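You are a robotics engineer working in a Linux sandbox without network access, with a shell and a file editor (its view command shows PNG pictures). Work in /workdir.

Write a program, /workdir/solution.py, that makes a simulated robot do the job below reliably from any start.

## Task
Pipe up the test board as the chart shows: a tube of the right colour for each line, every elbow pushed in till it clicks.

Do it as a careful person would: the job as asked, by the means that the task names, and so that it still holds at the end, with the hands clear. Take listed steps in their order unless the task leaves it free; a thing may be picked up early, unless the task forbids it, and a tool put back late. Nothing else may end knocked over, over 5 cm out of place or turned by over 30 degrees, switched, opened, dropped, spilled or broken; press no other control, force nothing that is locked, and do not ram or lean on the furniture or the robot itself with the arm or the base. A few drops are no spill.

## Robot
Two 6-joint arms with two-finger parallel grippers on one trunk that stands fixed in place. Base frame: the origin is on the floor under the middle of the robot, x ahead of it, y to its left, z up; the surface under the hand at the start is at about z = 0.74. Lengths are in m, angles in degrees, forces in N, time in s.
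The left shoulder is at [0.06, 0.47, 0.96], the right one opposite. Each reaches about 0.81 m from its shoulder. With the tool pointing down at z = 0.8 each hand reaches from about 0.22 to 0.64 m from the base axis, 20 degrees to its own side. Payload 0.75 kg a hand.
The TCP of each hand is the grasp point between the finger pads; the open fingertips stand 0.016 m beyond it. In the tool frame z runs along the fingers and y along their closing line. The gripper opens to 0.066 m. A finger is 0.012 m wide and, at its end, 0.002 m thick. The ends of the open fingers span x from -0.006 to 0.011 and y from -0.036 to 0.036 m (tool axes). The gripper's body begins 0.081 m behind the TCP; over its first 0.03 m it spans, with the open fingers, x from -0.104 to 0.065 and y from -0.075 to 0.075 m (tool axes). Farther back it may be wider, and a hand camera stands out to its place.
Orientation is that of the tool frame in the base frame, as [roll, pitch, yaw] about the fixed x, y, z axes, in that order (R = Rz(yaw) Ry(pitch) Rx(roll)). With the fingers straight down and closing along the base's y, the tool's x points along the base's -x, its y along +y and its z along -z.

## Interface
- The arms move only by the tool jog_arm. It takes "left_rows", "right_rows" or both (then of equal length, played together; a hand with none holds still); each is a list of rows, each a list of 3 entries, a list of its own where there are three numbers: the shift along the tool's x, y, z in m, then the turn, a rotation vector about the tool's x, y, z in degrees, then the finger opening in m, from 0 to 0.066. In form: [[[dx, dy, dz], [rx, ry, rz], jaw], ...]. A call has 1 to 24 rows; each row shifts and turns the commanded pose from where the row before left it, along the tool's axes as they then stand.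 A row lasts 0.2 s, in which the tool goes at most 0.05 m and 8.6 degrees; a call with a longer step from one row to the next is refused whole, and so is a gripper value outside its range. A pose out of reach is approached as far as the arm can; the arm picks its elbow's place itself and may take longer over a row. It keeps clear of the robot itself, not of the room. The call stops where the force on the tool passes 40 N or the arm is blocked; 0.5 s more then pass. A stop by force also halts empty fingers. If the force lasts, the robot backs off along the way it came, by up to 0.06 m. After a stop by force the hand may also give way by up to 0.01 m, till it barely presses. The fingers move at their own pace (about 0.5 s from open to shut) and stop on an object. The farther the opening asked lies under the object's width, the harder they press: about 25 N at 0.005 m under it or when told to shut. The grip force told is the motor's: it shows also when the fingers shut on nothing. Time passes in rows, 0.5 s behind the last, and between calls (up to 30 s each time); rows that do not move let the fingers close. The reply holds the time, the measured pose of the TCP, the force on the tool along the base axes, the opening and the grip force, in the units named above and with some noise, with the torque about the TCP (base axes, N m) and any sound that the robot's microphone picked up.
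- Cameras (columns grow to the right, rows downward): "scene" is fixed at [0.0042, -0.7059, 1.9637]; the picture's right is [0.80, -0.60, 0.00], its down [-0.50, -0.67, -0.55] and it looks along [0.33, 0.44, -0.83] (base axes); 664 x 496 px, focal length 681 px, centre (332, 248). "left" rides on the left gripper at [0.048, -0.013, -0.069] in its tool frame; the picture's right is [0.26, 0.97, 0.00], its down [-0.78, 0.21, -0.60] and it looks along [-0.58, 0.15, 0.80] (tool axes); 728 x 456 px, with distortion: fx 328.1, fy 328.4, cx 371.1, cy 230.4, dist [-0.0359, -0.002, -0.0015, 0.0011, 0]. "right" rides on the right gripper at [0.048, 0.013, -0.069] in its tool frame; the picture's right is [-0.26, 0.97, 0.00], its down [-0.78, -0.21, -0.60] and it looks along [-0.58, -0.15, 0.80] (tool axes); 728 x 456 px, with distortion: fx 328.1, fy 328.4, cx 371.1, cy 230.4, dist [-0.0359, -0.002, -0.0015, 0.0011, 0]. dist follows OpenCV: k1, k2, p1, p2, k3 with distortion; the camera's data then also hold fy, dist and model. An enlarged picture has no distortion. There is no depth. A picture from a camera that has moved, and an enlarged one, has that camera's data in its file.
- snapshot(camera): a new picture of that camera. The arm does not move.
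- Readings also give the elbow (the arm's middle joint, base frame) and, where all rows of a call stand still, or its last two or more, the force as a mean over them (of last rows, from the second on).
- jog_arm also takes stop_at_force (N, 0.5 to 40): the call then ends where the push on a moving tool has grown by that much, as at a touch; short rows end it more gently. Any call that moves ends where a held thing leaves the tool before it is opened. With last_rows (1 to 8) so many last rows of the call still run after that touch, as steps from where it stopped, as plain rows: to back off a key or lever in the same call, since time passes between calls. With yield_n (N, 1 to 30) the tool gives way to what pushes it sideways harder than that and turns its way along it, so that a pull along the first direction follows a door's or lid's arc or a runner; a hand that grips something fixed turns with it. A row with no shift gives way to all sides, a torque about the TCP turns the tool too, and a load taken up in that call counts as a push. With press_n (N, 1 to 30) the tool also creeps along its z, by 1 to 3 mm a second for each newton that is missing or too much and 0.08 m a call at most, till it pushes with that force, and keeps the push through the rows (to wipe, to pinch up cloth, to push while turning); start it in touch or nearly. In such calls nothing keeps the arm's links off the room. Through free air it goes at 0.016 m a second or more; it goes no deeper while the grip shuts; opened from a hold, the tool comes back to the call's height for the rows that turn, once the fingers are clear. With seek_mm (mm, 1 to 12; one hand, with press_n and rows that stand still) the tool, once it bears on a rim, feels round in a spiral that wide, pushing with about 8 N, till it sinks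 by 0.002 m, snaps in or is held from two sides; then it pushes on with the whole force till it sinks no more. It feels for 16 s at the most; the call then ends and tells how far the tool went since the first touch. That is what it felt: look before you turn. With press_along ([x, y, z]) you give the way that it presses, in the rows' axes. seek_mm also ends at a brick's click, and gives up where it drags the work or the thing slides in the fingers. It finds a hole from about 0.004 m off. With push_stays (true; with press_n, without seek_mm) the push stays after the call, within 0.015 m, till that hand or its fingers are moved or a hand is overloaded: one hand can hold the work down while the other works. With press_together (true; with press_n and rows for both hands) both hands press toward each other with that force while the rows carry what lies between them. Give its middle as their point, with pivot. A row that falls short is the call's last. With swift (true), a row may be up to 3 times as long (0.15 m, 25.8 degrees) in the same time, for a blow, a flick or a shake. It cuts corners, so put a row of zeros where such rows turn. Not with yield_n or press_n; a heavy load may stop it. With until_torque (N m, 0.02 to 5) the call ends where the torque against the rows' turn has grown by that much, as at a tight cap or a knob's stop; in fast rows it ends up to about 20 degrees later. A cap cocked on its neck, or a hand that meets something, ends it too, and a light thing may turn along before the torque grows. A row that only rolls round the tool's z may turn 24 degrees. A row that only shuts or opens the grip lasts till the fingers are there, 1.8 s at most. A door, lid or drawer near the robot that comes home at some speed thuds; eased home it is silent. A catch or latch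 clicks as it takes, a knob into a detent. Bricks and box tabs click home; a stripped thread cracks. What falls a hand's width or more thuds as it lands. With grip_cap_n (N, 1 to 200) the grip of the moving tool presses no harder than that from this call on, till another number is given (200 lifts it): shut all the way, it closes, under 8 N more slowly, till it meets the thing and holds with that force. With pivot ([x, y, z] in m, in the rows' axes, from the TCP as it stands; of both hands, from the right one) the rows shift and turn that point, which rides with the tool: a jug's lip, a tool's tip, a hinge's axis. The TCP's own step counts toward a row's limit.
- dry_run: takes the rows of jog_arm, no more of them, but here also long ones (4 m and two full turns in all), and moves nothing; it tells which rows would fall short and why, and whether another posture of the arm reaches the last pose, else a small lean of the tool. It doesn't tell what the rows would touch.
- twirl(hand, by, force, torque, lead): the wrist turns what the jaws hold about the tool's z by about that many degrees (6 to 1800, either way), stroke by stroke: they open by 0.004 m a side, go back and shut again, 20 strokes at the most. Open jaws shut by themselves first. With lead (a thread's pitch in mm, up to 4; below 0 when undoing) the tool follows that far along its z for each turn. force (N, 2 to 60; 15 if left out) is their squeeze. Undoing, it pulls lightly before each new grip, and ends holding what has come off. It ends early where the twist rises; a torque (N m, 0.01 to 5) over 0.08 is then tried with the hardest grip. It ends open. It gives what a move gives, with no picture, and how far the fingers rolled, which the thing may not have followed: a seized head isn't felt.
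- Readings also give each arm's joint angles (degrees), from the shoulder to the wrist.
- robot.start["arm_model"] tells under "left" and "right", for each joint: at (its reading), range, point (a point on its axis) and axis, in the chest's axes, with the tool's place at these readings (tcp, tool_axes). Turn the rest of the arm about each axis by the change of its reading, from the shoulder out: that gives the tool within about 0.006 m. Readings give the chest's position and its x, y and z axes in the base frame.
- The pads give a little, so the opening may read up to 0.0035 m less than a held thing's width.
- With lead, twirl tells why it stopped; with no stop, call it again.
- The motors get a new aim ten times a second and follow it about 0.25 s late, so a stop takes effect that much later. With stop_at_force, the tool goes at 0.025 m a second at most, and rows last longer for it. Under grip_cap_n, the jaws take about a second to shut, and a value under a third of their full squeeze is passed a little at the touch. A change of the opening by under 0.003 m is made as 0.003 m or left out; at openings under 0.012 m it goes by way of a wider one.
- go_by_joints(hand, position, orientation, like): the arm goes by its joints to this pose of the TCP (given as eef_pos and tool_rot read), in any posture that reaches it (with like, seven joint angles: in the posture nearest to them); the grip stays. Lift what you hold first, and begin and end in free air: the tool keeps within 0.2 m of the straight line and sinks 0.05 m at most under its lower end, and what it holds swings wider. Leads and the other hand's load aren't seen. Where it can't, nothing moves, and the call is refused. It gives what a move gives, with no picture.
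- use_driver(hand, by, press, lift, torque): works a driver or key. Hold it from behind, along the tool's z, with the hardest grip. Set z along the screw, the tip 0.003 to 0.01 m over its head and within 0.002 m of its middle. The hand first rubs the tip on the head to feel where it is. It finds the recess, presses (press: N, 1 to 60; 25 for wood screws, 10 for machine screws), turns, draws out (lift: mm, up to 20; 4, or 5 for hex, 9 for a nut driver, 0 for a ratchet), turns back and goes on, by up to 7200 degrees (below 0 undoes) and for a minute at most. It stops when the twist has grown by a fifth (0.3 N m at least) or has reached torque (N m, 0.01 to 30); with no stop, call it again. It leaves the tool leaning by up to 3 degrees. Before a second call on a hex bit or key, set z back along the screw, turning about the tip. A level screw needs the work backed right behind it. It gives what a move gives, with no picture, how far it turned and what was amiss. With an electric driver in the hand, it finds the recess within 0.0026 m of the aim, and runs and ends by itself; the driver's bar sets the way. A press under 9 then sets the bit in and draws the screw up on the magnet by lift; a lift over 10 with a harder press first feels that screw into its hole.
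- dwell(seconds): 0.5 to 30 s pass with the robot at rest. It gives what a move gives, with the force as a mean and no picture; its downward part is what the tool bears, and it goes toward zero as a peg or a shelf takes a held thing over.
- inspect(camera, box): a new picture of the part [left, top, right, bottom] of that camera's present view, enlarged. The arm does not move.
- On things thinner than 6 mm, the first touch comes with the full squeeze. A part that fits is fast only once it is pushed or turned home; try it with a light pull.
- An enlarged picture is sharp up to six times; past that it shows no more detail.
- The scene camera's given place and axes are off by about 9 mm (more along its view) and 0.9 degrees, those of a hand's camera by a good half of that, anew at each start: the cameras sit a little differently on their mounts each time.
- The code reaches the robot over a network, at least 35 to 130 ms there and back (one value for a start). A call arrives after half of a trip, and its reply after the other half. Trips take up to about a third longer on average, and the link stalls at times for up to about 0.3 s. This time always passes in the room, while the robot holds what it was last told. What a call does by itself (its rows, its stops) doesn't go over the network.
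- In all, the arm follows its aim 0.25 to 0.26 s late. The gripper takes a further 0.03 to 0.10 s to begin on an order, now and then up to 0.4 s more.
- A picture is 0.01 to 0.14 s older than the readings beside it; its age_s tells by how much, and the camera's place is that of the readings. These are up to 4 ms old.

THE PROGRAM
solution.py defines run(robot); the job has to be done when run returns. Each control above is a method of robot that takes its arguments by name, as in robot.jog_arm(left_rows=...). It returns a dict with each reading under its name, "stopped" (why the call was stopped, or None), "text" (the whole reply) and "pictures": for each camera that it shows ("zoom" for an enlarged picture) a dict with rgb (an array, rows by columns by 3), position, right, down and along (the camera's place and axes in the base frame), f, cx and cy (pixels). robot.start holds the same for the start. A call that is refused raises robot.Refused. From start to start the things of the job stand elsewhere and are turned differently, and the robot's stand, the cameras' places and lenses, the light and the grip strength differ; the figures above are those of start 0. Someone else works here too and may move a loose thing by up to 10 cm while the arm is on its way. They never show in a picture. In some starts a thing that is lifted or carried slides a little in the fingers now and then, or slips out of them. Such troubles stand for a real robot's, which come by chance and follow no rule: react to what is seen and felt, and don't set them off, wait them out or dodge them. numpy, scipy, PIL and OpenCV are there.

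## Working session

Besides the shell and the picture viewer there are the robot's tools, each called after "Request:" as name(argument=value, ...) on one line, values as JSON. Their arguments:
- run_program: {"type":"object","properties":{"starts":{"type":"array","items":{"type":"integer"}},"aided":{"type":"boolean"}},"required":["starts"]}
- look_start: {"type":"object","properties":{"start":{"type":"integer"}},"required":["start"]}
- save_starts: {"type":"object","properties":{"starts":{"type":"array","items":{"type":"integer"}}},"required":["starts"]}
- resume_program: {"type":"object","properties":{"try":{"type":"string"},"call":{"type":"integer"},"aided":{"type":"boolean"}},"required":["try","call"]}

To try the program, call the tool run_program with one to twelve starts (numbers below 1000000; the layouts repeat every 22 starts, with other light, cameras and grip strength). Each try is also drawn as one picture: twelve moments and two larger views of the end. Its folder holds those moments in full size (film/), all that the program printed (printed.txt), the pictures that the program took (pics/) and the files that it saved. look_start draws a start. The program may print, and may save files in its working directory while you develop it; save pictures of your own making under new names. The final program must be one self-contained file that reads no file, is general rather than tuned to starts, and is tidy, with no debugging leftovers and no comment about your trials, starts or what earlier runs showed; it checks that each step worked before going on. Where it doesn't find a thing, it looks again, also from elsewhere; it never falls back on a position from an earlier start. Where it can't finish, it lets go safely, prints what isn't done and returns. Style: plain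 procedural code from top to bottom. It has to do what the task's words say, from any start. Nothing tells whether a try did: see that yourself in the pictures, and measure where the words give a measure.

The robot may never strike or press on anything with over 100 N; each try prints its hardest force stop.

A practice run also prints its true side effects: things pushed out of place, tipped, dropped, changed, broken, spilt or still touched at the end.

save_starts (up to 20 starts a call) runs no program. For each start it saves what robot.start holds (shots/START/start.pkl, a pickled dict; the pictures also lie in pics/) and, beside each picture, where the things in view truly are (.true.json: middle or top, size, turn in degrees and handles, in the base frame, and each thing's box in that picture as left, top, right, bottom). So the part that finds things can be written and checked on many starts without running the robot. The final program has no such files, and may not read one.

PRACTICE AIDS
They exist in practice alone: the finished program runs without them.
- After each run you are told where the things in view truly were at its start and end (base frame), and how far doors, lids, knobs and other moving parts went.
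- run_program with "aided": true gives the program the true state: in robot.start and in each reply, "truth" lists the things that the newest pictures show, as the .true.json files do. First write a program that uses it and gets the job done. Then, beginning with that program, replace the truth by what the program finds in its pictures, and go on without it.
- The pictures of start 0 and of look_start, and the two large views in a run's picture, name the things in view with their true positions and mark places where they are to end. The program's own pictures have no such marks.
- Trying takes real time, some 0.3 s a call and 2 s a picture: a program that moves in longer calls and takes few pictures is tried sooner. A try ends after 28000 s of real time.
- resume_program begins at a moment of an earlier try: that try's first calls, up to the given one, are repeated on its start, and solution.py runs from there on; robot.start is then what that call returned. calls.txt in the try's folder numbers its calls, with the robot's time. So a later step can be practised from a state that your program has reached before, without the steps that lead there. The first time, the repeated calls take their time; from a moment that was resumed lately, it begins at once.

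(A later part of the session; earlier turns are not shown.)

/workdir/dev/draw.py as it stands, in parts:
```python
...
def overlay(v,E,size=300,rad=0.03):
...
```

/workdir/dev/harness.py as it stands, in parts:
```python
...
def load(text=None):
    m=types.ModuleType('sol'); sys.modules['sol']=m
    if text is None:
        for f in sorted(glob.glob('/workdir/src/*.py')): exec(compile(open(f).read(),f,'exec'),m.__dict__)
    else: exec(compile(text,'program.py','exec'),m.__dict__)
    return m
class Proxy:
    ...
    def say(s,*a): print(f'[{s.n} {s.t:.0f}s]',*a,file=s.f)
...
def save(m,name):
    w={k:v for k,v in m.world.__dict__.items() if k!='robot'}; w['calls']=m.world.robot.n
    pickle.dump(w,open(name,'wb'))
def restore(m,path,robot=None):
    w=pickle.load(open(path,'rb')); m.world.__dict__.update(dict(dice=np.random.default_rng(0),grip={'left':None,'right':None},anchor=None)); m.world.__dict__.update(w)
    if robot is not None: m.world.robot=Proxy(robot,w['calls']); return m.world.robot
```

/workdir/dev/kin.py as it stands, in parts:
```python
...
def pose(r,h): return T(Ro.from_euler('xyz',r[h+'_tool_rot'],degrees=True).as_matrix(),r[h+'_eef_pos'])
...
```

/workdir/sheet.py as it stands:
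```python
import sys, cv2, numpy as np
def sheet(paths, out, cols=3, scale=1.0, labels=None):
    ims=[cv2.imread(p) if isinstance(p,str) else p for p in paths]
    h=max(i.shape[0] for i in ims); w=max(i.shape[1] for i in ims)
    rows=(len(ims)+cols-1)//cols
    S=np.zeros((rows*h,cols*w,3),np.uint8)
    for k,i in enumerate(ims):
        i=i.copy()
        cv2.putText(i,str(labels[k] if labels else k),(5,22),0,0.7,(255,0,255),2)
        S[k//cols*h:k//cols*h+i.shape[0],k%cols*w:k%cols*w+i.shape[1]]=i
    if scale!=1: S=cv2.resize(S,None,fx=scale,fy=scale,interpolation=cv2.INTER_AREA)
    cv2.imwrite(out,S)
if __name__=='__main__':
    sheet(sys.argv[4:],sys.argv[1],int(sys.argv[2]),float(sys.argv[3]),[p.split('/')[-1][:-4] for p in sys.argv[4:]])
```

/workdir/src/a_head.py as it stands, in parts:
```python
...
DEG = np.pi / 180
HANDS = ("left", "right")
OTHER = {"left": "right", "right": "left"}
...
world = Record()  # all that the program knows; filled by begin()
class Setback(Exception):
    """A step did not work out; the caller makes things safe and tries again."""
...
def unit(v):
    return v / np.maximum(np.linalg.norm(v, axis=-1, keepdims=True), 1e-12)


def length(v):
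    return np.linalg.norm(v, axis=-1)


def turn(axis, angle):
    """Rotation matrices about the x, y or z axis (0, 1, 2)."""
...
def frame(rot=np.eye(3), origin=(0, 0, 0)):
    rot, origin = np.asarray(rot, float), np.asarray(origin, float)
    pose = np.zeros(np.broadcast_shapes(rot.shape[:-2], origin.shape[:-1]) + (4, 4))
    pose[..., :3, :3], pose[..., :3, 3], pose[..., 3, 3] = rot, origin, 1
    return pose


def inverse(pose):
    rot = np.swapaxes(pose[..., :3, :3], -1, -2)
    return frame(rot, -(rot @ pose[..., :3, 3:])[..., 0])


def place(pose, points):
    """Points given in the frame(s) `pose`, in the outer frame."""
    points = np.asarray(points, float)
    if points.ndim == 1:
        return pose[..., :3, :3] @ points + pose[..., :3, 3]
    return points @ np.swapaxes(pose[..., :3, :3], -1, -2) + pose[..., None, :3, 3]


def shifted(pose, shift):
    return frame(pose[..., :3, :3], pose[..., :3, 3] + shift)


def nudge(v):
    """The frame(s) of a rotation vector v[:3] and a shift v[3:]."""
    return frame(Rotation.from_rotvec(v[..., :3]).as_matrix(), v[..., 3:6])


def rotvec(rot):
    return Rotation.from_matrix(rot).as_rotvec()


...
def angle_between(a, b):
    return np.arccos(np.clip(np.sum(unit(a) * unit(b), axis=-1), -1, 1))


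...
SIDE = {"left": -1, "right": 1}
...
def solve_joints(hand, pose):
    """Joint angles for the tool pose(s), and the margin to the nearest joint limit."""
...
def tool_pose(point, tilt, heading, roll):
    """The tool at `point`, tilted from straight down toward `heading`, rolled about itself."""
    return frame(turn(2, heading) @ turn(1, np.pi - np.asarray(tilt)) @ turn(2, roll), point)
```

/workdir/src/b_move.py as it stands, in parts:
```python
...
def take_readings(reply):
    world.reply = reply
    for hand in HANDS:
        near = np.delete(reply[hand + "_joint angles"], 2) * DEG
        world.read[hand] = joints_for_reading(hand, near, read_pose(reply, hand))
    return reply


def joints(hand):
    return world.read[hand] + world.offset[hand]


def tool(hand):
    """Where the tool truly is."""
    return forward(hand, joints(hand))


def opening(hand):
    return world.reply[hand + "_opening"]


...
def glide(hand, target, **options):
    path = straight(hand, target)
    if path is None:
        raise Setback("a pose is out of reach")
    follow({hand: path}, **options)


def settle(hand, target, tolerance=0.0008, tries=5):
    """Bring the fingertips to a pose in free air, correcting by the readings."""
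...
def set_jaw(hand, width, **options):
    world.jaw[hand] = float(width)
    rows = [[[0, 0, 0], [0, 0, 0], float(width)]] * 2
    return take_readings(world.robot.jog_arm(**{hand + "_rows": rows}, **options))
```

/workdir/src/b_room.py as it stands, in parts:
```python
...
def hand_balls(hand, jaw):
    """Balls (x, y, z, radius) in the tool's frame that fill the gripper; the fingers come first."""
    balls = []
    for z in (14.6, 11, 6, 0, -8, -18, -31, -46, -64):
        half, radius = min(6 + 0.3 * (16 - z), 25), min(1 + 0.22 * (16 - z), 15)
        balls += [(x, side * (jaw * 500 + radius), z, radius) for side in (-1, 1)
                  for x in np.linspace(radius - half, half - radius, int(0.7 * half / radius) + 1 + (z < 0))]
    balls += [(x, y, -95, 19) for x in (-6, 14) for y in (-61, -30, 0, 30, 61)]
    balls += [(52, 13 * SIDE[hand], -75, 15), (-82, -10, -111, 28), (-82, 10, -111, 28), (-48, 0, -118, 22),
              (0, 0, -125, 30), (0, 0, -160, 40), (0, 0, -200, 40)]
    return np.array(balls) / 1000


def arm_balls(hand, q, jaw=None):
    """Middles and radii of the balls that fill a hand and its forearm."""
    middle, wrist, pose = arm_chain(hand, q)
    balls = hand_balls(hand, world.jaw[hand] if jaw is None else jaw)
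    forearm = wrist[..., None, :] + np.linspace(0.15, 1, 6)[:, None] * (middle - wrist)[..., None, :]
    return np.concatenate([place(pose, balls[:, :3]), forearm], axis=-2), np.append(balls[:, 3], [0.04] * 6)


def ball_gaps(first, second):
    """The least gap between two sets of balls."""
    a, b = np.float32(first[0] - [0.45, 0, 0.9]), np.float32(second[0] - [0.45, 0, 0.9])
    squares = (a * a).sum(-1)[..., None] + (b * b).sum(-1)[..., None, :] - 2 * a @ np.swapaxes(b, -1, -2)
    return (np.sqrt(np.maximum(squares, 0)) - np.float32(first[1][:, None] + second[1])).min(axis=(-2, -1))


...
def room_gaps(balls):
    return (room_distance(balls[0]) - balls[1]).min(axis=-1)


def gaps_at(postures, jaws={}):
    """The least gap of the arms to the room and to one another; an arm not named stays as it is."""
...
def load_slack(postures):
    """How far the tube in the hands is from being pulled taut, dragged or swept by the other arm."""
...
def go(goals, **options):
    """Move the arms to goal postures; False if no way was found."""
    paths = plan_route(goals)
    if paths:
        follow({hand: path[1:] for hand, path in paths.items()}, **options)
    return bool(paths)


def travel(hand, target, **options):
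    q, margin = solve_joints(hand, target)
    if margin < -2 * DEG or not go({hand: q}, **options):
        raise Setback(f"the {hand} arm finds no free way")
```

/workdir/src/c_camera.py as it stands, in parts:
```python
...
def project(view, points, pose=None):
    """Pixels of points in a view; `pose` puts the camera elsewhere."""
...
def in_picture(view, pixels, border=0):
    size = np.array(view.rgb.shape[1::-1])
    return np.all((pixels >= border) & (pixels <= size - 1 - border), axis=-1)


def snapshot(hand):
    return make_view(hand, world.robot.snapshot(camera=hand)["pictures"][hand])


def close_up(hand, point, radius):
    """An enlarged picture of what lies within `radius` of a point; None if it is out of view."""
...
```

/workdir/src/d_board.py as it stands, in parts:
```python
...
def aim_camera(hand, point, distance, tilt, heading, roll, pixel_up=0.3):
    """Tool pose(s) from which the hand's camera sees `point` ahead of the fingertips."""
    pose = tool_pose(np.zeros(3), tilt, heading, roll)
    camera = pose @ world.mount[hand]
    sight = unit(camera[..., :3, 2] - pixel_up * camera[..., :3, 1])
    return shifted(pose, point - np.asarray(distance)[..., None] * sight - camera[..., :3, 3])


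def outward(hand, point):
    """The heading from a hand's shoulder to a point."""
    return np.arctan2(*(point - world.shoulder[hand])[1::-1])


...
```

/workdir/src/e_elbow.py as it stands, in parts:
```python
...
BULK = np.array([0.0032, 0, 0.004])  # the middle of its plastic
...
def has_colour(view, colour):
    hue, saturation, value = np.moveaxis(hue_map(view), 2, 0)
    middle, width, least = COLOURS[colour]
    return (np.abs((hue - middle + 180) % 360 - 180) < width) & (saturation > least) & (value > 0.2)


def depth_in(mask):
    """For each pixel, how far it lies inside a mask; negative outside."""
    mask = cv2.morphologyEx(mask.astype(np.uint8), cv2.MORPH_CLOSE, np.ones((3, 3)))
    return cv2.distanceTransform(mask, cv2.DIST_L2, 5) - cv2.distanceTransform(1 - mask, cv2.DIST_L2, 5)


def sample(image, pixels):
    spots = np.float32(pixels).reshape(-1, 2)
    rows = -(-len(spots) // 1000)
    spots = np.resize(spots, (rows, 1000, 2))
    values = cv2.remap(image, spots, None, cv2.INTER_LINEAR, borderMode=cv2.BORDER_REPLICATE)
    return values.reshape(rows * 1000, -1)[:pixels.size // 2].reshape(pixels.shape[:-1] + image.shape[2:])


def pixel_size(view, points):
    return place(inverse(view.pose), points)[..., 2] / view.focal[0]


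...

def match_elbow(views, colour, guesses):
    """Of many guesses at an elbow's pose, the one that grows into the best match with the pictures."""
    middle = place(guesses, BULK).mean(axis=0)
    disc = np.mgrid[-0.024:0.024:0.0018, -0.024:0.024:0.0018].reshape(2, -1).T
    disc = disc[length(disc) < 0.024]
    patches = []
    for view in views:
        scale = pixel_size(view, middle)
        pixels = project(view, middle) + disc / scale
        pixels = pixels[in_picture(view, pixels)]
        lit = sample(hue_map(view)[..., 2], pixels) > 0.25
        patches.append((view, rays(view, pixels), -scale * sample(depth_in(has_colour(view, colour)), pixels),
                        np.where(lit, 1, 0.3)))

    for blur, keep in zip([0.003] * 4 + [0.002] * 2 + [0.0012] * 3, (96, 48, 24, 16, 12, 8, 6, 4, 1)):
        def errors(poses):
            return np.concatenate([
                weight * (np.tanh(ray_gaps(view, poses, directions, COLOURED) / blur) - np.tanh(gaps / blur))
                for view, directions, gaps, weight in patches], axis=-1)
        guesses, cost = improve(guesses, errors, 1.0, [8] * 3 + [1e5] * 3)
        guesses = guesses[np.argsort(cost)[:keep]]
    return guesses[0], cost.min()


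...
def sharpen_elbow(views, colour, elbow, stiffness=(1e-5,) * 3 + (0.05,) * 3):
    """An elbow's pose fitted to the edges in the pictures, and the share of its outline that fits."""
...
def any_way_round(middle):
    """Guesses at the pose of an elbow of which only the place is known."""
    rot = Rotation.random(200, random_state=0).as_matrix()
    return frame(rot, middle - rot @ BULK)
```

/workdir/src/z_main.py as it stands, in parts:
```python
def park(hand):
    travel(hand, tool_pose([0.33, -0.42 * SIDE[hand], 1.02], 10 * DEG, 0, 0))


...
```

View /workdir/tmp/a.png

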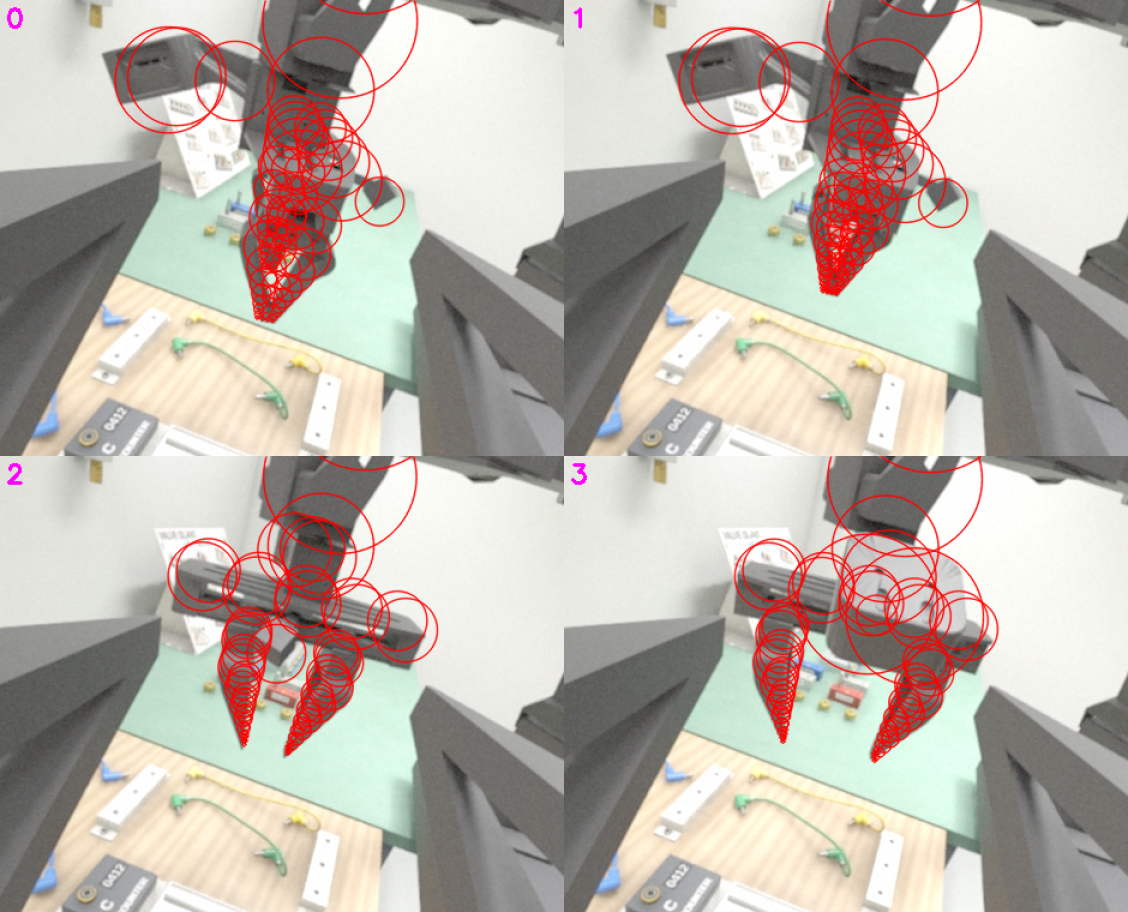

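```bash
cd /workdir; python3 - <<'E'
s=open('/workdir/src/b_room.py').read()
s=s.replace("(52, 13 * SIDE[hand], -75, 15), (-82, -10, -111, 28), (-82, 10, -111, 28), (-48, 0, -118, 22),","(53, 13 * SIDE[hand], -79, 16), (-87, -8, -116, 30), (-87, 8, -116, 30), (-48, 0, -122, 22),")
open('/workdir/src/b_room.py','w').write(s)
E
cat > src/g_take.py <<'E'


# ---------------------------------------------------------------- taking an elbow in the air

BODY_WIDTH, STEM_WIDTH, TUBE_WIDTH = 0.013, 0.006, 0.004


def pause(seconds):
    take_readings(world.robot.dwell(seconds=seconds))


def body_grasps(leans):
    """Tool poses, in an elbow's frame, that hold its body and leave the stem on the camera's side."""
    rot = turn(1, leans) @ turn(2, np.where(leans > 0, np.pi, 0))
    return frame(rot, -0.007 * rot[..., 2])


def stem_grasps(slants, bearings):
    """Tool poses, in an elbow's frame, that hold its stem and leave the body on the camera's side."""
    rot = turn(2, bearings) @ turn(1, np.pi + slants) @ turn(2, np.pi)
    return frame(rot, [0, 0, 0.0265] - 0.012 * rot[..., 2])


def backed_off(pose, distance):
    return shifted(pose, -distance * pose[..., :3, 2])


def look_at(hand, point, distance, earlier=(), tilts=(20, 105)):
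    """Bring a hand's camera to see a point, from a direction that the earlier views did not have."""
    draw = world.dice.uniform
    poses = aim_camera(hand, point, distance * draw(0.9, 1.1, 1500), draw(*tilts, 1500) * DEG,
                       outward(hand, point) + draw(-100, 100, 1500) * DEG, draw(-np.pi, np.pi, 1500))
    q, margin = solve_joints(hand, poses)
    eyes = (poses @ world.mount[hand])[:, :3, 3]
    cost = length((q - joints(hand)) * [2, 2, 2, 1, 1, 0.5]) + 100 * (margin < 8 * DEG) + 20 * np.maximum(0, unit(point - eyes)[:, 2] + 0.05)
    for view in earlier:
        cost += 8 * np.maximum(0, 45 * DEG - angle_between(point - eyes, point - view.pose[:3, 3]))
    other = arm_balls(OTHER[hand], joints(OTHER[hand]))
    for n in np.argsort(cost)[:150]:
        sight = np.linspace(eyes[n], point + 0.03 * unit(eyes[n] - point), 20), np.linspace(0.005, 0.012, 20)
        if (cost[n] < 100 and gaps_at({hand: q[n]}) > 0.025 and load_slack({hand: q[n]}) > 0.01
                and ball_gaps(sight, other) > 0 and go({hand: q[n]})):
            return snapshot(hand)
    raise Setback(f"the {hand} camera finds no place to look from")


def thickness(views, colour, points):
    """For each view, how deep the points lie within what has that colour."""
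    depths = []
    for view in views:
        pixels = project(view, points)
        depth = sample(depth_in(has_colour(view, colour)), pixels) * pixel_size(view, points)
        depths.append(np.where(in_picture(view, pixels), depth, -0.01))
    return np.array(depths)


def lattice(middle, half, step):
    return middle + np.stack(np.meshgrid(*[np.arange(-h, h + step / 2, step) for h in half], indexing="ij"), axis=-1)


def find_bulk(views, colour, points):
    """The middle of the elbow that the views show among the points, if they do show one."""
    depths = thickness(views, colour, points)
    score = np.sort(np.minimum(depths, 0.016 - depths), axis=0)[max(0, len(views) - 3)]
    if score.max() < 0.0035:
        return None
    return points[(score > 0.003) & (length(points - points[score.argmax()]) < 0.018)].mean(axis=0)


def wait_till_still(hand, colour, point):
    """A close picture of a hanging elbow once it has stopped swinging."""
    for _ in range(8):
        views = [close_up(hand, point, 0.05)]
        for _ in range(2):
            time.sleep(0.15)
            views.append(close_up(hand, point, 0.05))
        if views[0] is None:
            break
        scale = pixel_size(views[0], point)
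        depths = [depth_in(has_colour(view, colour)) * scale for view in views]
        swing = max(np.abs(depth - depths[0])[depths[0] > 0.003].max(initial=0) for depth in depths[1:])
        note("swing", swing)
        if swing < 0.0012:
            return views[-1]
        pause(np.clip(swing * 2000, 3, 15))
    raise Setback("the elbow does not come to rest")


def find_hanging(hand, colour, middle, half):
    """The pose of an elbow that hangs somewhere about `middle`, and the views of it."""
    points = lattice(middle, half, 0.003).reshape(-1, 3)
    views, spot = [], None
    for _ in range(6):
        views.append(look_at(hand, middle if spot is None else spot, 0.27 if spot is None else 0.18, views[-3:]))
        if len(views) == 1:
            wait_till_still(hand, colour, middle)
            views = [snapshot(hand)]
        spot = find_bulk(views[-4:], colour, points) if len(views) > 1 else None
        if spot is not None:
            views[-1] = close_up(hand, spot, 0.05) or views[-1]
        if spot is not None and len(views) > 2:
            elbow, cost = match_elbow(views[-3:], colour, any_way_round(spot))
            elbow, share = sharpen_elbow(views[-3:], colour, elbow)
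            note("hanging", cost, share, elbow[:3, 3], "stem", elbow[:3, 2], "arm", elbow[:3, 0], views=views[-3:], elbow=elbow)
            if share > 0.55:
                return elbow, views[-3:]
    raise Setback("the hanging elbow was not found")


def posture_cost(hand, poses):
    """Joint angles for tool poses and how awkward they are; infinite where out of reach."""
    q, margin = solve_joints(hand, poses)
    return q, np.where(margin > 3 * DEG, np.exp(-margin / (8 * DEG)), np.inf)


def arrange(taker, elbow, grasps, costs, moves, jaw):
    """Choose how the holding hand shows an elbow and how the other takes it: a move and a grasp."""
    holder = OTHER[taker]
    held, held_cost = posture_cost(holder, moves @ tool(holder))
    held_cost[0], held[0] = -1.5, joints(holder)
    usable = np.isfinite(held_cost)
    moves, held, held_cost = moves[usable], held[usable], held_cost[usable]
    poses = (moves @ elbow)[:, None] @ grasps
    (at, at_cost), (before, before_cost) = posture_cost(taker, poses), posture_cost(taker, backed_off(poses, 0.05))
    cost = (costs + 2 * (at_cost + before_cost) + 0.5 * np.maximum(0, poses[..., 2, 2])
            + (held_cost + 0.1 * length(held - joints(holder)))[:, None])
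    order = np.argsort(cost, axis=None)[:min(np.isfinite(cost).sum(), 1500)]
    for batch in np.array_split(order, 15) if len(order) > 15 else [order]:
        m, g = np.unravel_index(batch, cost.shape)
        near, far = ({holder: held[m], taker: q[m, g]} for q in (at, before))
        bulk = [tuple(part[..., FINGER_BALLS:, :] if part.ndim > 1 else part[FINGER_BALLS:] for part in arm_balls(hand, near[hand])) for hand in HANDS]
        free = ((gaps_at(near, {taker: jaw}) > 0.002) & (gaps_at(far, {taker: jaw}) > 0.012) & (ball_gaps(*bulk) > 0.012)
                & (np.minimum(*[room_gaps(balls) for balls in bulk]) > 0.03))
        if world.anchor is not None:
            free &= load_slack({holder: held[m]}) > 0
        if free.any():
            n = free.argmax()
            note("arranged", m[n], g[n], cost[m[n], g[n]], "taker z", poses[m[n], g[n], :3, 2])
            return (moves[m[n]] if m[n] else None), grasps[g[n]]
    raise Setback("no way to take the elbow was found")


FINGER_BALLS = int((hand_balls("left", 0)[:, 2] > -0.07).sum())


def swivels(elbow, count=400):
    """Ways to move a hanging elbow: turned about the vertical and shifted. The first leaves it as it is."""
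    rot = turn(2, world.dice.uniform(-np.pi, np.pi, count))
    spots = world.board[:3, 3] + world.dice.uniform([-0.1, -0.1, 0.15], [0.02, 0.1, 0.3], (count, 3))
    return np.concatenate([np.eye(4)[None], frame(rot, spots - rot @ elbow[:3, 3])])
E
sed -i '1i import time' src/a_head.py
cat > src/y_note.py <<'E'


def note(*words, views=None, elbow=None, image=None):
    import draw, pickle
    robot = world.robot
    if not hasattr(robot, "say"):
        return print(*words)
    robot.say(*[np.round(w, 4) if isinstance(w, (float, np.floating, np.ndarray)) else w for w in words])
    if views:
        cv2.imwrite(f"n{robot.n:04d}_{words[0]}.jpg", np.hstack([draw.overlay(v, elbow) for v in views]))
    if image is not None:
        cv2.imwrite(f"n{robot.n:04d}_{words[0]}.jpg", image)
E
cat > solution.py <<'E'
import sys; sys.path.insert(0,'/workdir/dev')
from harness import *
def run(robot):
    m=load(); globals().update({k:v for k,v in m.__dict__.items() if k!='run' and not k.startswith('__')})
    P=restore(m,'/workdir/runs/009_start3/held.pkl',robot); take_readings(robot.start)
    world.grip['right']=Record(kind='tube'); world.hanging=np.linspace([0,0,-0.03],[0,0,-0.22],8)
    travel('right',tool_pose([0.42,-0.05,1.15],0,0,0),stride=0.02)
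    mid=tool('right')[:3,3]-[0,0,0.19]
    v=look_at('left',mid,0.27); t0=P.t
    for i in range(8):
        cs=[]
        for k in range(6):
            v=close_up('left',mid,0.07); d=depth_in(has_colour(v,'yellow'))*pixel_size(v,mid); ys,xs=np.nonzero(d>0.004); cs.append(np.array([xs.mean(),ys.mean()])*pixel_size(v,mid)); time.sleep(0.05)
        pause(3); P.say(P.t-t0,np.ptp(cs,axis=0)*1000)
    E,views=find_hanging('left','yellow',mid,(0.08,0.08,0.06))
    leans=np.array([-35,-25,25,35])*DEG
    mv,g=arrange('left',E,body_grasps(leans),np.zeros(4),swivels(E),0.036)
    P.say(mv,g)
    world.E=E; world.mv=mv; world.g=g
    save(m,'end.pkl')
E
```

```text
(no output)
```

Request:
resume_program(try="009_start3", call=59)

```text
start 3: the program crashed; ended at 100 s after 0 calls; force stops 0; side effects: tb yellow4 is still touched; picture: runs/012_start3/film.png
truly, at the start (base frame, m): blue air tube middle [0.366, 0.219, 0.754]; blue elbow middle [0.267, 0.232, 0.753], turned -97.0 degrees; blue elbow middle [0.495, 0.209, 0.746], turned 166.0 degrees; blue air tube middle [0.64, -0.257, 0.743]; blue elbow middle [0.588, -0.142, 0.746], turned -179.0 degrees; blue elbow middle [0.624, -0.33, 0.747], turned 141.0 degrees; blue air tube middle [0.632, 0.353, 0.747]; blue elbow middle [0.513, 0.352, 0.747], turned 127.0 degrees; blue elbow middle [0.675, 0.383, 0.748], turned 177.0 degrees; yellow air tube middle [0.391, 0.128, 0.744]; yellow elbow middle [0.284, 0.112, 0.746], turned -151.0 degrees; yellow elbow middle [0.491, 0.158, 0.746], turned -92.0 degrees; yellow air tube middle [0.402, -0.384, 0.755]; yellow elbow middle [0.353, -0.372, 0.746], turned 150.0 degrees; yellow elbow middle [0.525, -0.387, 0.746], turned -180.0 degrees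; red air tube middle [0.462, 0.323, 0.751]
truly, at the end (base frame, m): blue air tube middle [0.366, 0.219, 0.754]; blue elbow middle [0.267, 0.232, 0.753], turned -97.0 degrees; blue elbow middle [0.495, 0.209, 0.746], turned 166.0 degrees; blue air tube middle [0.64, -0.257, 0.743]; blue elbow middle [0.588, -0.142, 0.746], turned -179.0 degrees; blue elbow middle [0.624, -0.33, 0.747], turned 141.0 degrees; blue air tube middle [0.632, 0.353, 0.747]; blue elbow middle [0.513, 0.352, 0.747], turned 127.0 degrees; blue elbow middle [0.675, 0.383, 0.748], turned 177.0 degrees; yellow air tube middle [0.391, 0.128, 0.744]; yellow elbow middle [0.284, 0.112, 0.746], turned -151.0 degrees; yellow elbow middle [0.491, 0.158, 0.746], turned -92.0 degrees; yellow air tube middle [0.385, -0.181, 1.011]; yellow elbow middle [0.395, -0.181, 0.919], turned -67.0 degrees; yellow elbow middle [0.396, -0.12, 1.07], turned -177.0 degrees; red air tube middle [0.462, 0.323, 0.751]
Traceback (most recent call last):
  File "solution.py", line 7, in run
    travel('right',tool_pose([0.42,-0.05,1.15],0,0,0),stride=0.02)
    ~~~~~~^^^^^^^^^^^^^^^^^^^^^^^^^^^^^^^^^^^^^^^^^^^^^^^^^^^^^^^^
  File "/workdir/src/b_room.py", line 147, in travel
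    raise Setback(f"the {hand} arm finds no free way")
sol.Setback: the right arm finds no free way
```

```bash
cd /workdir; d=$(ls -d runs/* | tail -1); cat $d/log.txt; ls $d; cp $d/$(ls $d | grep jpg | tail -1) tmp/a.jpg
```

```text
calls.txt
film
film.png
log.txt
printed.txt
solution.pycp: -r not specified; omitting directory 'runs/012_start3/'
```

```bash
cd /workdir; cat > tmp/t.py <<'E'
from harness import *
m=load(); restore(m,'/workdir/runs/009_start3/held.pkl'); globals().update({k:v for k,v in m.__dict__.items() if not k.startswith('__')})
for p in ([0.42,-0.05],[0.4,-0.15],[0.36,-0.1]):
  for z in (1.05,1.1,1.15,1.2):
    print(p,z,[ (int(solve_joints('right',tool_pose(p+[z],t*DEG,outward('right',np.array(p+[z])),0))[1]/DEG)) for t in (0,10,20,30,45,60,90)])
E
dev/py tmp/t.py; sed -i 's/tool_pose(\[0.42,-0.05,1.15\],0,0,0)/tool_pose([0.42,-0.05,1.14],25*DEG,50*DEG,0)/' solution.py
```

```text
[0.42, -0.05] 1.05 [-57, 14, 36, 46, 21, -2, -9]
[0.42, -0.05] 1.1 [-57, -57, 20, 39, 30, 6, -9]
[0.42, -0.05] 1.15 [-57, -57, -57, 23, 40, 15, -9]
[0.42, -0.05] 1.2 [-57, -57, -57, -57, 34, 25, -9]
[0.4, -0.15] 1.05 [23, 38, 52, 39, 17, -6, -14]
[0.4, -0.15] 1.1 [12, 28, 42, 49, 27, 3, -14]
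[0.4, -0.15] 1.15 [-57, 15, 32, 47, 36, 13, -14]
[0.4, -0.15] 1.2 [-57, -57, 18, 36, 46, 23, -14]
[0.36, -0.1] 1.05 [22, 37, 52, 40, 17, -5, -14]
[0.36, -0.1] 1.1 [10, 26, 42, 49, 27, 3, -14]
[0.36, -0.1] 1.15 [-57, 13, 31, 47, 36, 13, -14]
[0.36, -0.1] 1.2 [-57, -57, 15, 35, 46, 23, -14]
```

Request:
resume_program(try="009_start3", call=59)

```text
start 3: the program ran to its end; ended at 167 s after 87 calls; force stops 0; side effects: tb yellow4 is still touched; picture: runs/013_start3/film.png
truly, at the start (base frame, m): blue air tube middle [0.366, 0.219, 0.754]; blue elbow middle [0.267, 0.232, 0.753], turned -97.0 degrees; blue elbow middle [0.495, 0.209, 0.746], turned 166.0 degrees; blue air tube middle [0.64, -0.257, 0.743]; blue elbow middle [0.588, -0.142, 0.746], turned -179.0 degrees; blue elbow middle [0.624, -0.33, 0.747], turned 141.0 degrees; blue air tube middle [0.632, 0.353, 0.747]; blue elbow middle [0.513, 0.352, 0.747], turned 127.0 degrees; blue elbow middle [0.675, 0.383, 0.748], turned 177.0 degrees; yellow air tube middle [0.391, 0.128, 0.744]; yellow elbow middle [0.284, 0.112, 0.746], turned -151.0 degrees; yellow elbow middle [0.491, 0.158, 0.746], turned -92.0 degrees; yellow air tube middle [0.402, -0.384, 0.755]; yellow elbow middle [0.353, -0.372, 0.746], turned 150.0 degrees; yellow elbow middle [0.525, -0.387, 0.746], turned -180.0 degrees; red air tube middle [0.462, 0.323, 0.751]
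truly, at the end (base frame, m): blue air tube middle [0.366, 0.219, 0.754]; blue elbow middle [0.267, 0.232, 0.753], turned -97.0 degrees; blue elbow middle [0.495, 0.209, 0.746], turned 166.0 degrees; blue air tube middle [0.64, -0.257, 0.743]; blue elbow middle [0.588, -0.142, 0.746], turned -179.0 degrees; blue elbow middle [0.624, -0.33, 0.747], turned 141.0 degrees; blue air tube middle [0.632, 0.353, 0.747]; blue elbow middle [0.513, 0.352, 0.747], turned 127.0 degrees; blue elbow middle [0.675, 0.383, 0.748], turned 177.0 degrees; yellow air tube middle [0.391, 0.128, 0.744]; yellow elbow middle [0.284, 0.112, 0.746], turned -151.0 degrees; yellow elbow middle [0.491, 0.158, 0.746], turned -92.0 degrees; yellow air tube middle [0.4, -0.054, 1.043]; yellow elbow middle [0.411, -0.063, 0.949], turned -157.0 degrees; yellow elbow middle [0.444, -0.014, 1.125], turned 145.0 degrees; red air tube middle [0.462, 0.323, 0.751]
```

```bash
cd /workdir; d=$(ls -d runs/* | tail -1); cat $d/log.txt; ls $d
```

```text
[69 109s] 4.3999999999999915 [13.3169 10.4462]
[76 114s] 8.699999999999989 [9.1985 7.7395]
[83 118s] 13.099999999999994 [6.9752 3.6513]
[90 122s] 17.39999999999999 [3.1572 2.5548]
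[97 127s] 21.69999999999999 [1.7693 0.8827]
[104 131s] 26.0 [2.0164 0.717 ]
[111 135s] 30.400000000000006 [4.6002 0.8981]
[118 140s] 34.69999999999999 [2.5937 1.1143]
[123 141s] swing 0.0016
[127 145s] swing 0.0018
[131 150s] swing 0.0014
[135 154s] swing 0.0013
[139 158s] swing 0.0009
[146 166s] hanging 0.1309 0.7095 [ 0.4071 -0.0754  0.9483] stem [0.7512 0.6558 0.0749] arm [-0.6584  0.7525  0.0162]
[146 166s] arranged 15 0 0.3774 taker z [ 0.8282 -0.558   0.052 ]
[146 166s] [[ 0.7656  0.6433  0.      0.1025]
 [-0.6433  0.7656  0.      0.223 ]
 [ 0.      0.      1.     -0.019 ]
 [ 0.      0.      0.      1.    ]] [[ 0.8192  0.     -0.5736  0.004 ]
 [ 0.      1.      0.     -0.    ]
 [ 0.5736  0.      0.8192 -0.0057]
 [ 0.      0.      0.      1.    ]]
calls.txt
end.pkl
film
film.png
log.txt
n0146_hanging.jpg
pics
printed.txt
solution.py
```

View /workdir/runs/013_start3/n0146_hanging.jpg

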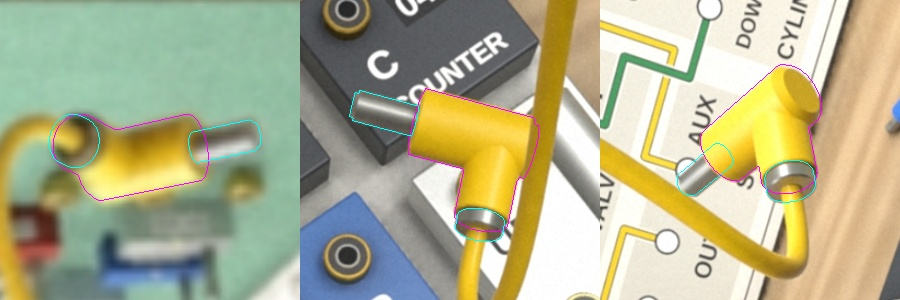

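View /workdir/runs/013_start3/film.png

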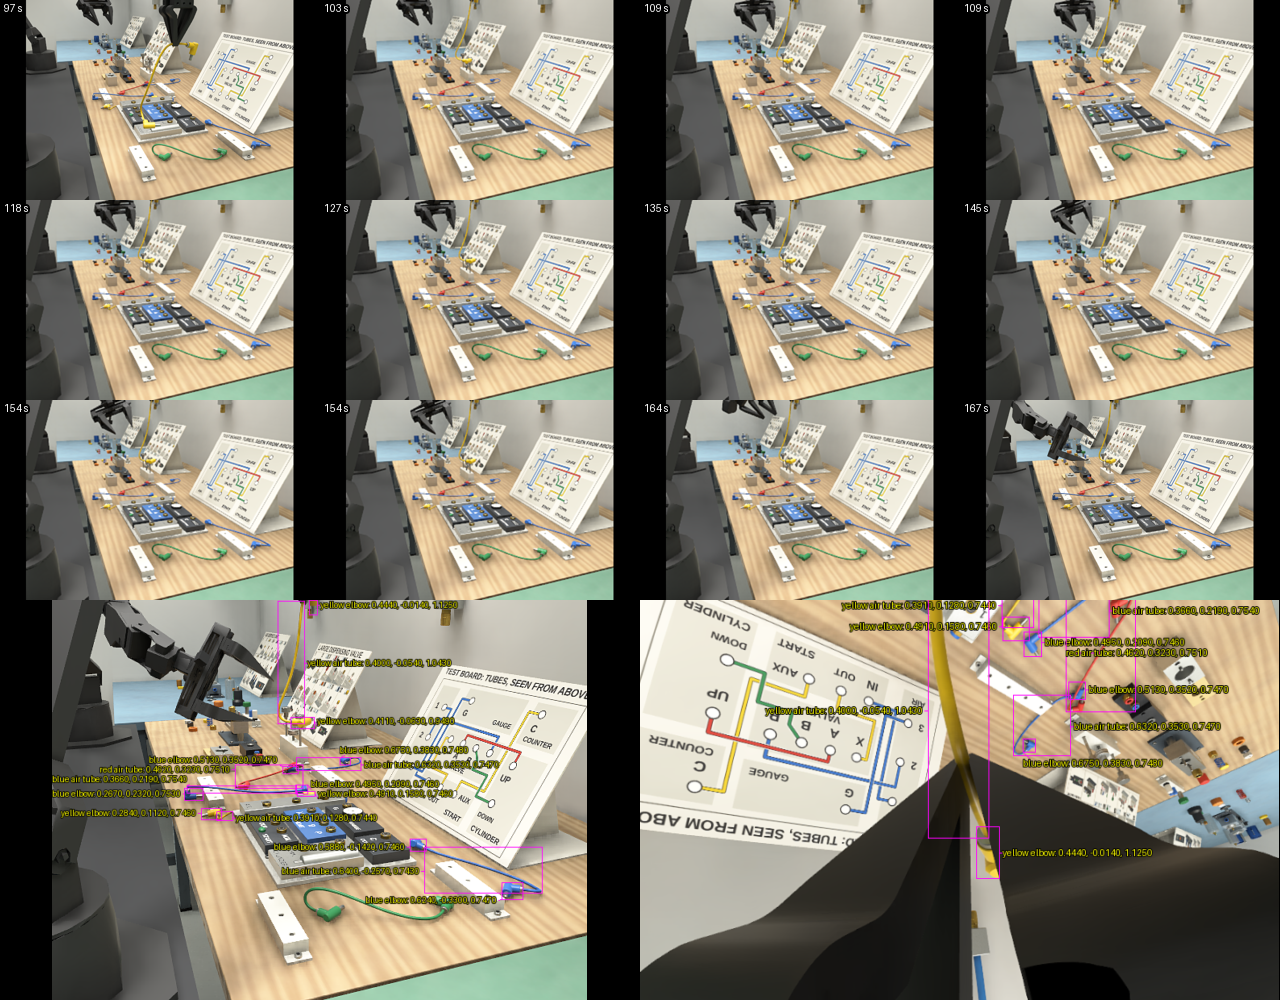

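```bash
cd /workdir; python3 - <<'E'
s=open('/workdir/src/g_take.py').read()
a=s.index('def find_hanging'); b=s.index('def posture_cost')
s=s[:a]+'''def find_hanging(hand, colour, middle, half):
    """The pose of an elbow that hangs somewhere about `middle`, and points of the tube near it."""
    points = lattice(middle, half, 0.003).reshape(-1, 3)
    views, details, spot = [], [], None
    for _ in range(6):
        views.append(look_at(hand, middle if spot is None else spot, 0.27 if spot is None else 0.18, views[-3:]))
        if len(views) == 1:
            wait_till_still(hand, colour, middle)
            views = [snapshot(hand)]
        spot = find_bulk(views[-4:], colour, points) if len(views) > 1 else None
        details.append(spot is not None and close_up(hand, spot, 0.04) or views[-1])
        if spot is not None and len(views) > 2:
            elbow, cost = match_elbow(details[-3:], colour, any_way_round(spot))
            elbow, share = sharpen_elbow(details[-3:], colour, elbow)
            note("hanging", cost, share, elbow[:3, 3], "stem", elbow[:3, 2], "arm", elbow[:3, 0], views=details[-3:], elbow=elbow)
            if share > 0.55:
                around = lattice(spot + [0, 0, 0.02], (0.06, 0.06, 0.07), 0.0025).reshape(-1, 3)
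                around = around[ray_free(elbow, around)]
                return elbow, around[thickness(views[-3:], colour, around).min(axis=0) > 0]
    raise Setback("the hanging elbow was not found")


def ray_free(elbow, points):
    return length(points - place(elbow, BULK)) > 0.022


'''+s[b:]+'''

def tube_costs(hand, grasps, jaw, tube):
    """How much the tube, given as points in the elbow's frame, is in the way of each grasp."""
    if not len(tube):
        return np.zeros(len(grasps))
    tube = tube[::len(tube) // 150 + 1]
    balls = hand_balls(hand, jaw)
    gaps = np.min([ball_gaps((place(backed_off(grasps, back), balls[:, :3]), balls[:, 3]), (tube, np.zeros(len(tube))))
                   for back in (0, 0.015, 0.03, 0.05)], axis=0)
    return 500 * np.maximum(0, 0.004 - gaps)


def see_in_hand(hand, colour, expected, held=True):
    """The pose, in the tool's frame, of the elbow between the fingers, and how well it fits."""
    view = close_up(hand, place(tool(hand) @ expected, [0, 0, 0.012]), 0.03)
    pose = tool(hand)
    stray = world.dice.normal(0, [0.25] * 3 + [0.002] * 3, (40, 6))
    elbow, cost = match_elbow([view], colour, pose @ expected @ nudge(stray), dark=0)
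    elbow, share = sharpen_elbow([view], colour, elbow)
    found = inverse(pose) @ elbow
    note("inhand", cost, share, "shift", (found[:3, 3] - expected[:3, 3]) * 1000, "turn", rotvec(found[:3, :3] @ expected[:3, :3].T) / DEG, views=[view], elbow=elbow)
    return found, share


def take_hanging(taker, colour, grasps, costs, width):
    """Take the elbow that hangs from the other hand."""
    holder, jaw = OTHER[taker], width + 0.022
    middle, half = tool(holder)[:3, 3] - [0, 0, 0.19], (0.08, 0.08, 0.07)
    for _ in range(4):
        elbow, tube = find_hanging(taker, colour, middle, half)
        world.hanging = np.linspace(0, elbow[:3, 3] - tool(holder)[:3, 3], 9)[1:]
        in_way = tube_costs(taker, grasps, jaw, place(inverse(elbow), tube))
        note("tube", len(tube), in_way)
        move, grasp = arrange(taker, elbow, grasps, costs + in_way, swivels(elbow), jaw)
        if move is None:
            break
        park(taker)
        travel(holder, move @ tool(holder), stride=0.02)
        middle, half = place(move @ elbow, BULK), (0.045,) * 3
    else:
        raise Setback("the elbow does not hang as needed")
    set_jaw(taker, jaw)
    travel(taker, backed_off(elbow @ grasp, 0.05))
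    glide(taker, elbow @ grasp, stride=0.012)
    note("settled", settle(taker, elbow @ grasp, 0.0012, 3))
    see_in_hand(taker, colour, inverse(grasp))
    set_jaw(taker, 0)
    note("opening", opening(taker))
    world.grip[taker] = Record(elbow=see_in_hand(taker, colour, inverse(grasp))[0])
'''
open('/workdir/src/g_take.py','w').write(s)
s=open('/workdir/src/e_elbow.py').read()
s=s.replace("def match_elbow(views, colour, guesses):","def match_elbow(views, colour, guesses, dark=0.3):").replace("np.where(lit, 1, 0.3)","np.where(lit, 1, dark)")
open('/workdir/src/e_elbow.py','w').write(s)
E
cat > solution.py <<'E'
import sys; sys.path.insert(0,'/workdir/dev')
from harness import *
def run(robot):
    m=load(); globals().update({k:v for k,v in m.__dict__.items() if k!='run' and not k.startswith('__')})
    P=restore(m,'/workdir/runs/013_start3/end.pkl',robot); take_readings(robot.start)
    leans=np.array([25,30,35])*DEG
    take_hanging('left','yellow',body_grasps(leans),np.zeros(3),BODY_WIDTH)
    save(m,'taken.pkl')
    set_jaw('right',0.03); glide('right',backed_off(tool('right'),0.05)); world.grip['right']=None
    world.hanging=np.linspace([0,0,-0.03],[0,0,-0.12],8)
    pause(3)
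    E=world.grip['left'].elbow
    see_in_hand('left','yellow',E)
    vs=[]
    for i in range(3):
        c=place(tool('left')@E,[0,0,0.015]); look_at('right',c,0.16,vs); vs.append(close_up('right',c,0.03))
    e,c=match_elbow(vs,'yellow',tool('left')@E@nudge(world.dice.normal(0,[0.25]*3+[0.002]*3,(40,6))),dark=0); e,sh=sharpen_elbow(vs,'yellow',e)
    note('other',c,sh,inverse(tool('left'))@e,E,views=vs,elbow=e)
    world.E2=inverse(tool('left'))@e
    save(m,'end.pkl')
E
cat > dev/notes.sh <<'E'
#!/bin/bash
# notes.sh cols scale [pattern] [dir]: sheet of the note pictures of the newest try
d=${4:-$(ls -d /workdir/runs/* | tail -1)}; cd $d; rm -f /workdir/tmp/a.png; python3 /workdir/sheet.py /workdir/tmp/a.png $1 $2 $(ls n*${3}*.jpg)
E
chmod +x dev/notes.sh; grep -c . runs/013_start3/calls.txt; tail -1 runs/013_start3/calls.txt
```

```text
146
146 166.7 s inspect
```

Request:
resume_program(try="013_start3", call=146)

```text
start 3: the program crashed; ended at 177 s after 12 calls; force stops 0; side effects: tb yellow4 is still touched; picture: runs/014_start3/film.png
truly, at the start (base frame, m): blue air tube middle [0.366, 0.219, 0.754]; blue elbow middle [0.267, 0.232, 0.753], turned -97.0 degrees; blue elbow middle [0.495, 0.209, 0.746], turned 166.0 degrees; blue air tube middle [0.64, -0.257, 0.743]; blue elbow middle [0.588, -0.142, 0.746], turned -179.0 degrees; blue elbow middle [0.624, -0.33, 0.747], turned 141.0 degrees; blue air tube middle [0.632, 0.353, 0.747]; blue elbow middle [0.513, 0.352, 0.747], turned 127.0 degrees; blue elbow middle [0.675, 0.383, 0.748], turned 177.0 degrees; yellow air tube middle [0.391, 0.128, 0.744]; yellow elbow middle [0.284, 0.112, 0.746], turned -151.0 degrees; yellow elbow middle [0.491, 0.158, 0.746],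 turned -92.0 degrees; yellow air tube middle [0.402, -0.384, 0.755]; yellow elbow middle [0.353, -0.372, 0.746], turned 150.0 degrees; yellow elbow middle [0.525, -0.387, 0.746], turned -180.0 degrees; red air tube middle [0.462, 0.323, 0.751]
truly, at the end (base frame, m): blue air tube middle [0.366, 0.219, 0.754]; blue elbow middle [0.267, 0.232, 0.753], turned -97.0 degrees; blue elbow middle [0.495, 0.209, 0.746], turned 166.0 degrees; blue air tube middle [0.64, -0.257, 0.743]; blue elbow middle [0.588, -0.142, 0.746], turned -179.0 degrees; blue elbow middle [0.624, -0.33, 0.747], turned 141.0 degrees; blue air tube middle [0.632, 0.353, 0.747]; blue elbow middle [0.513, 0.352, 0.747], turned 127.0 degrees; blue elbow middle [0.675, 0.383, 0.748], turned 177.0 degrees; yellow air tube middle [0.391, 0.128, 0.744]; yellow elbow middle [0.284, 0.112, 0.746], turned -151.0 degrees; yellow elbow middle [0.491, 0.158, 0.746], turned -92.0 degrees; yellow air tube middle [0.4, -0.054, 1.043]; yellow elbow middle [0.411, -0.063, 0.949], turned -157.0 degrees; yellow elbow middle [0.444, -0.014, 1.125], turned 145.0 degrees; red air tube middle [0.462, 0.323, 0.751]
Traceback (most recent call last):
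  File "solution.py", line 7, in run
    take_hanging('left','yellow',body_grasps(leans),np.zeros(3),BODY_WIDTH)
    ~~~~~~~~~~~~^^^^^^^^^^^^^^^^^^^^^^^^^^^^^^^^^^^^^^^^^^^^^^^^^^^^^^^^^^^
  File "/workdir/src/g_take.py", line 190, in take_hanging
    move, grasp = arrange(taker, elbow, grasps, costs + in_way, swivels(elbow), jaw)
                  ~~~~~~~^^^^^^^^^^^^^^^^^^^^^^^^^^^^^^^^^^^^^^^^^^^^^^^^^^^^^^^^^^^
  File "/workdir/src/g_take.py", line 145, in arrange
    raise Setback("no way to take the elbow was found")
sol.Setback: no way to take the elbow was found
```

```bash
cd /workdir; d=$(ls -d runs/* | tail -1); grep -v swing $d/log.txt; dev/notes.sh 2 0.8
```

```text
[158 176s] hanging 0.11 0.8477 [ 0.4072 -0.0758  0.9487] stem [0.7621 0.6459 0.0457] arm [-0.6462  0.7631 -0.0081]
[158 176s] tube 83 [0. 0. 0.]
```

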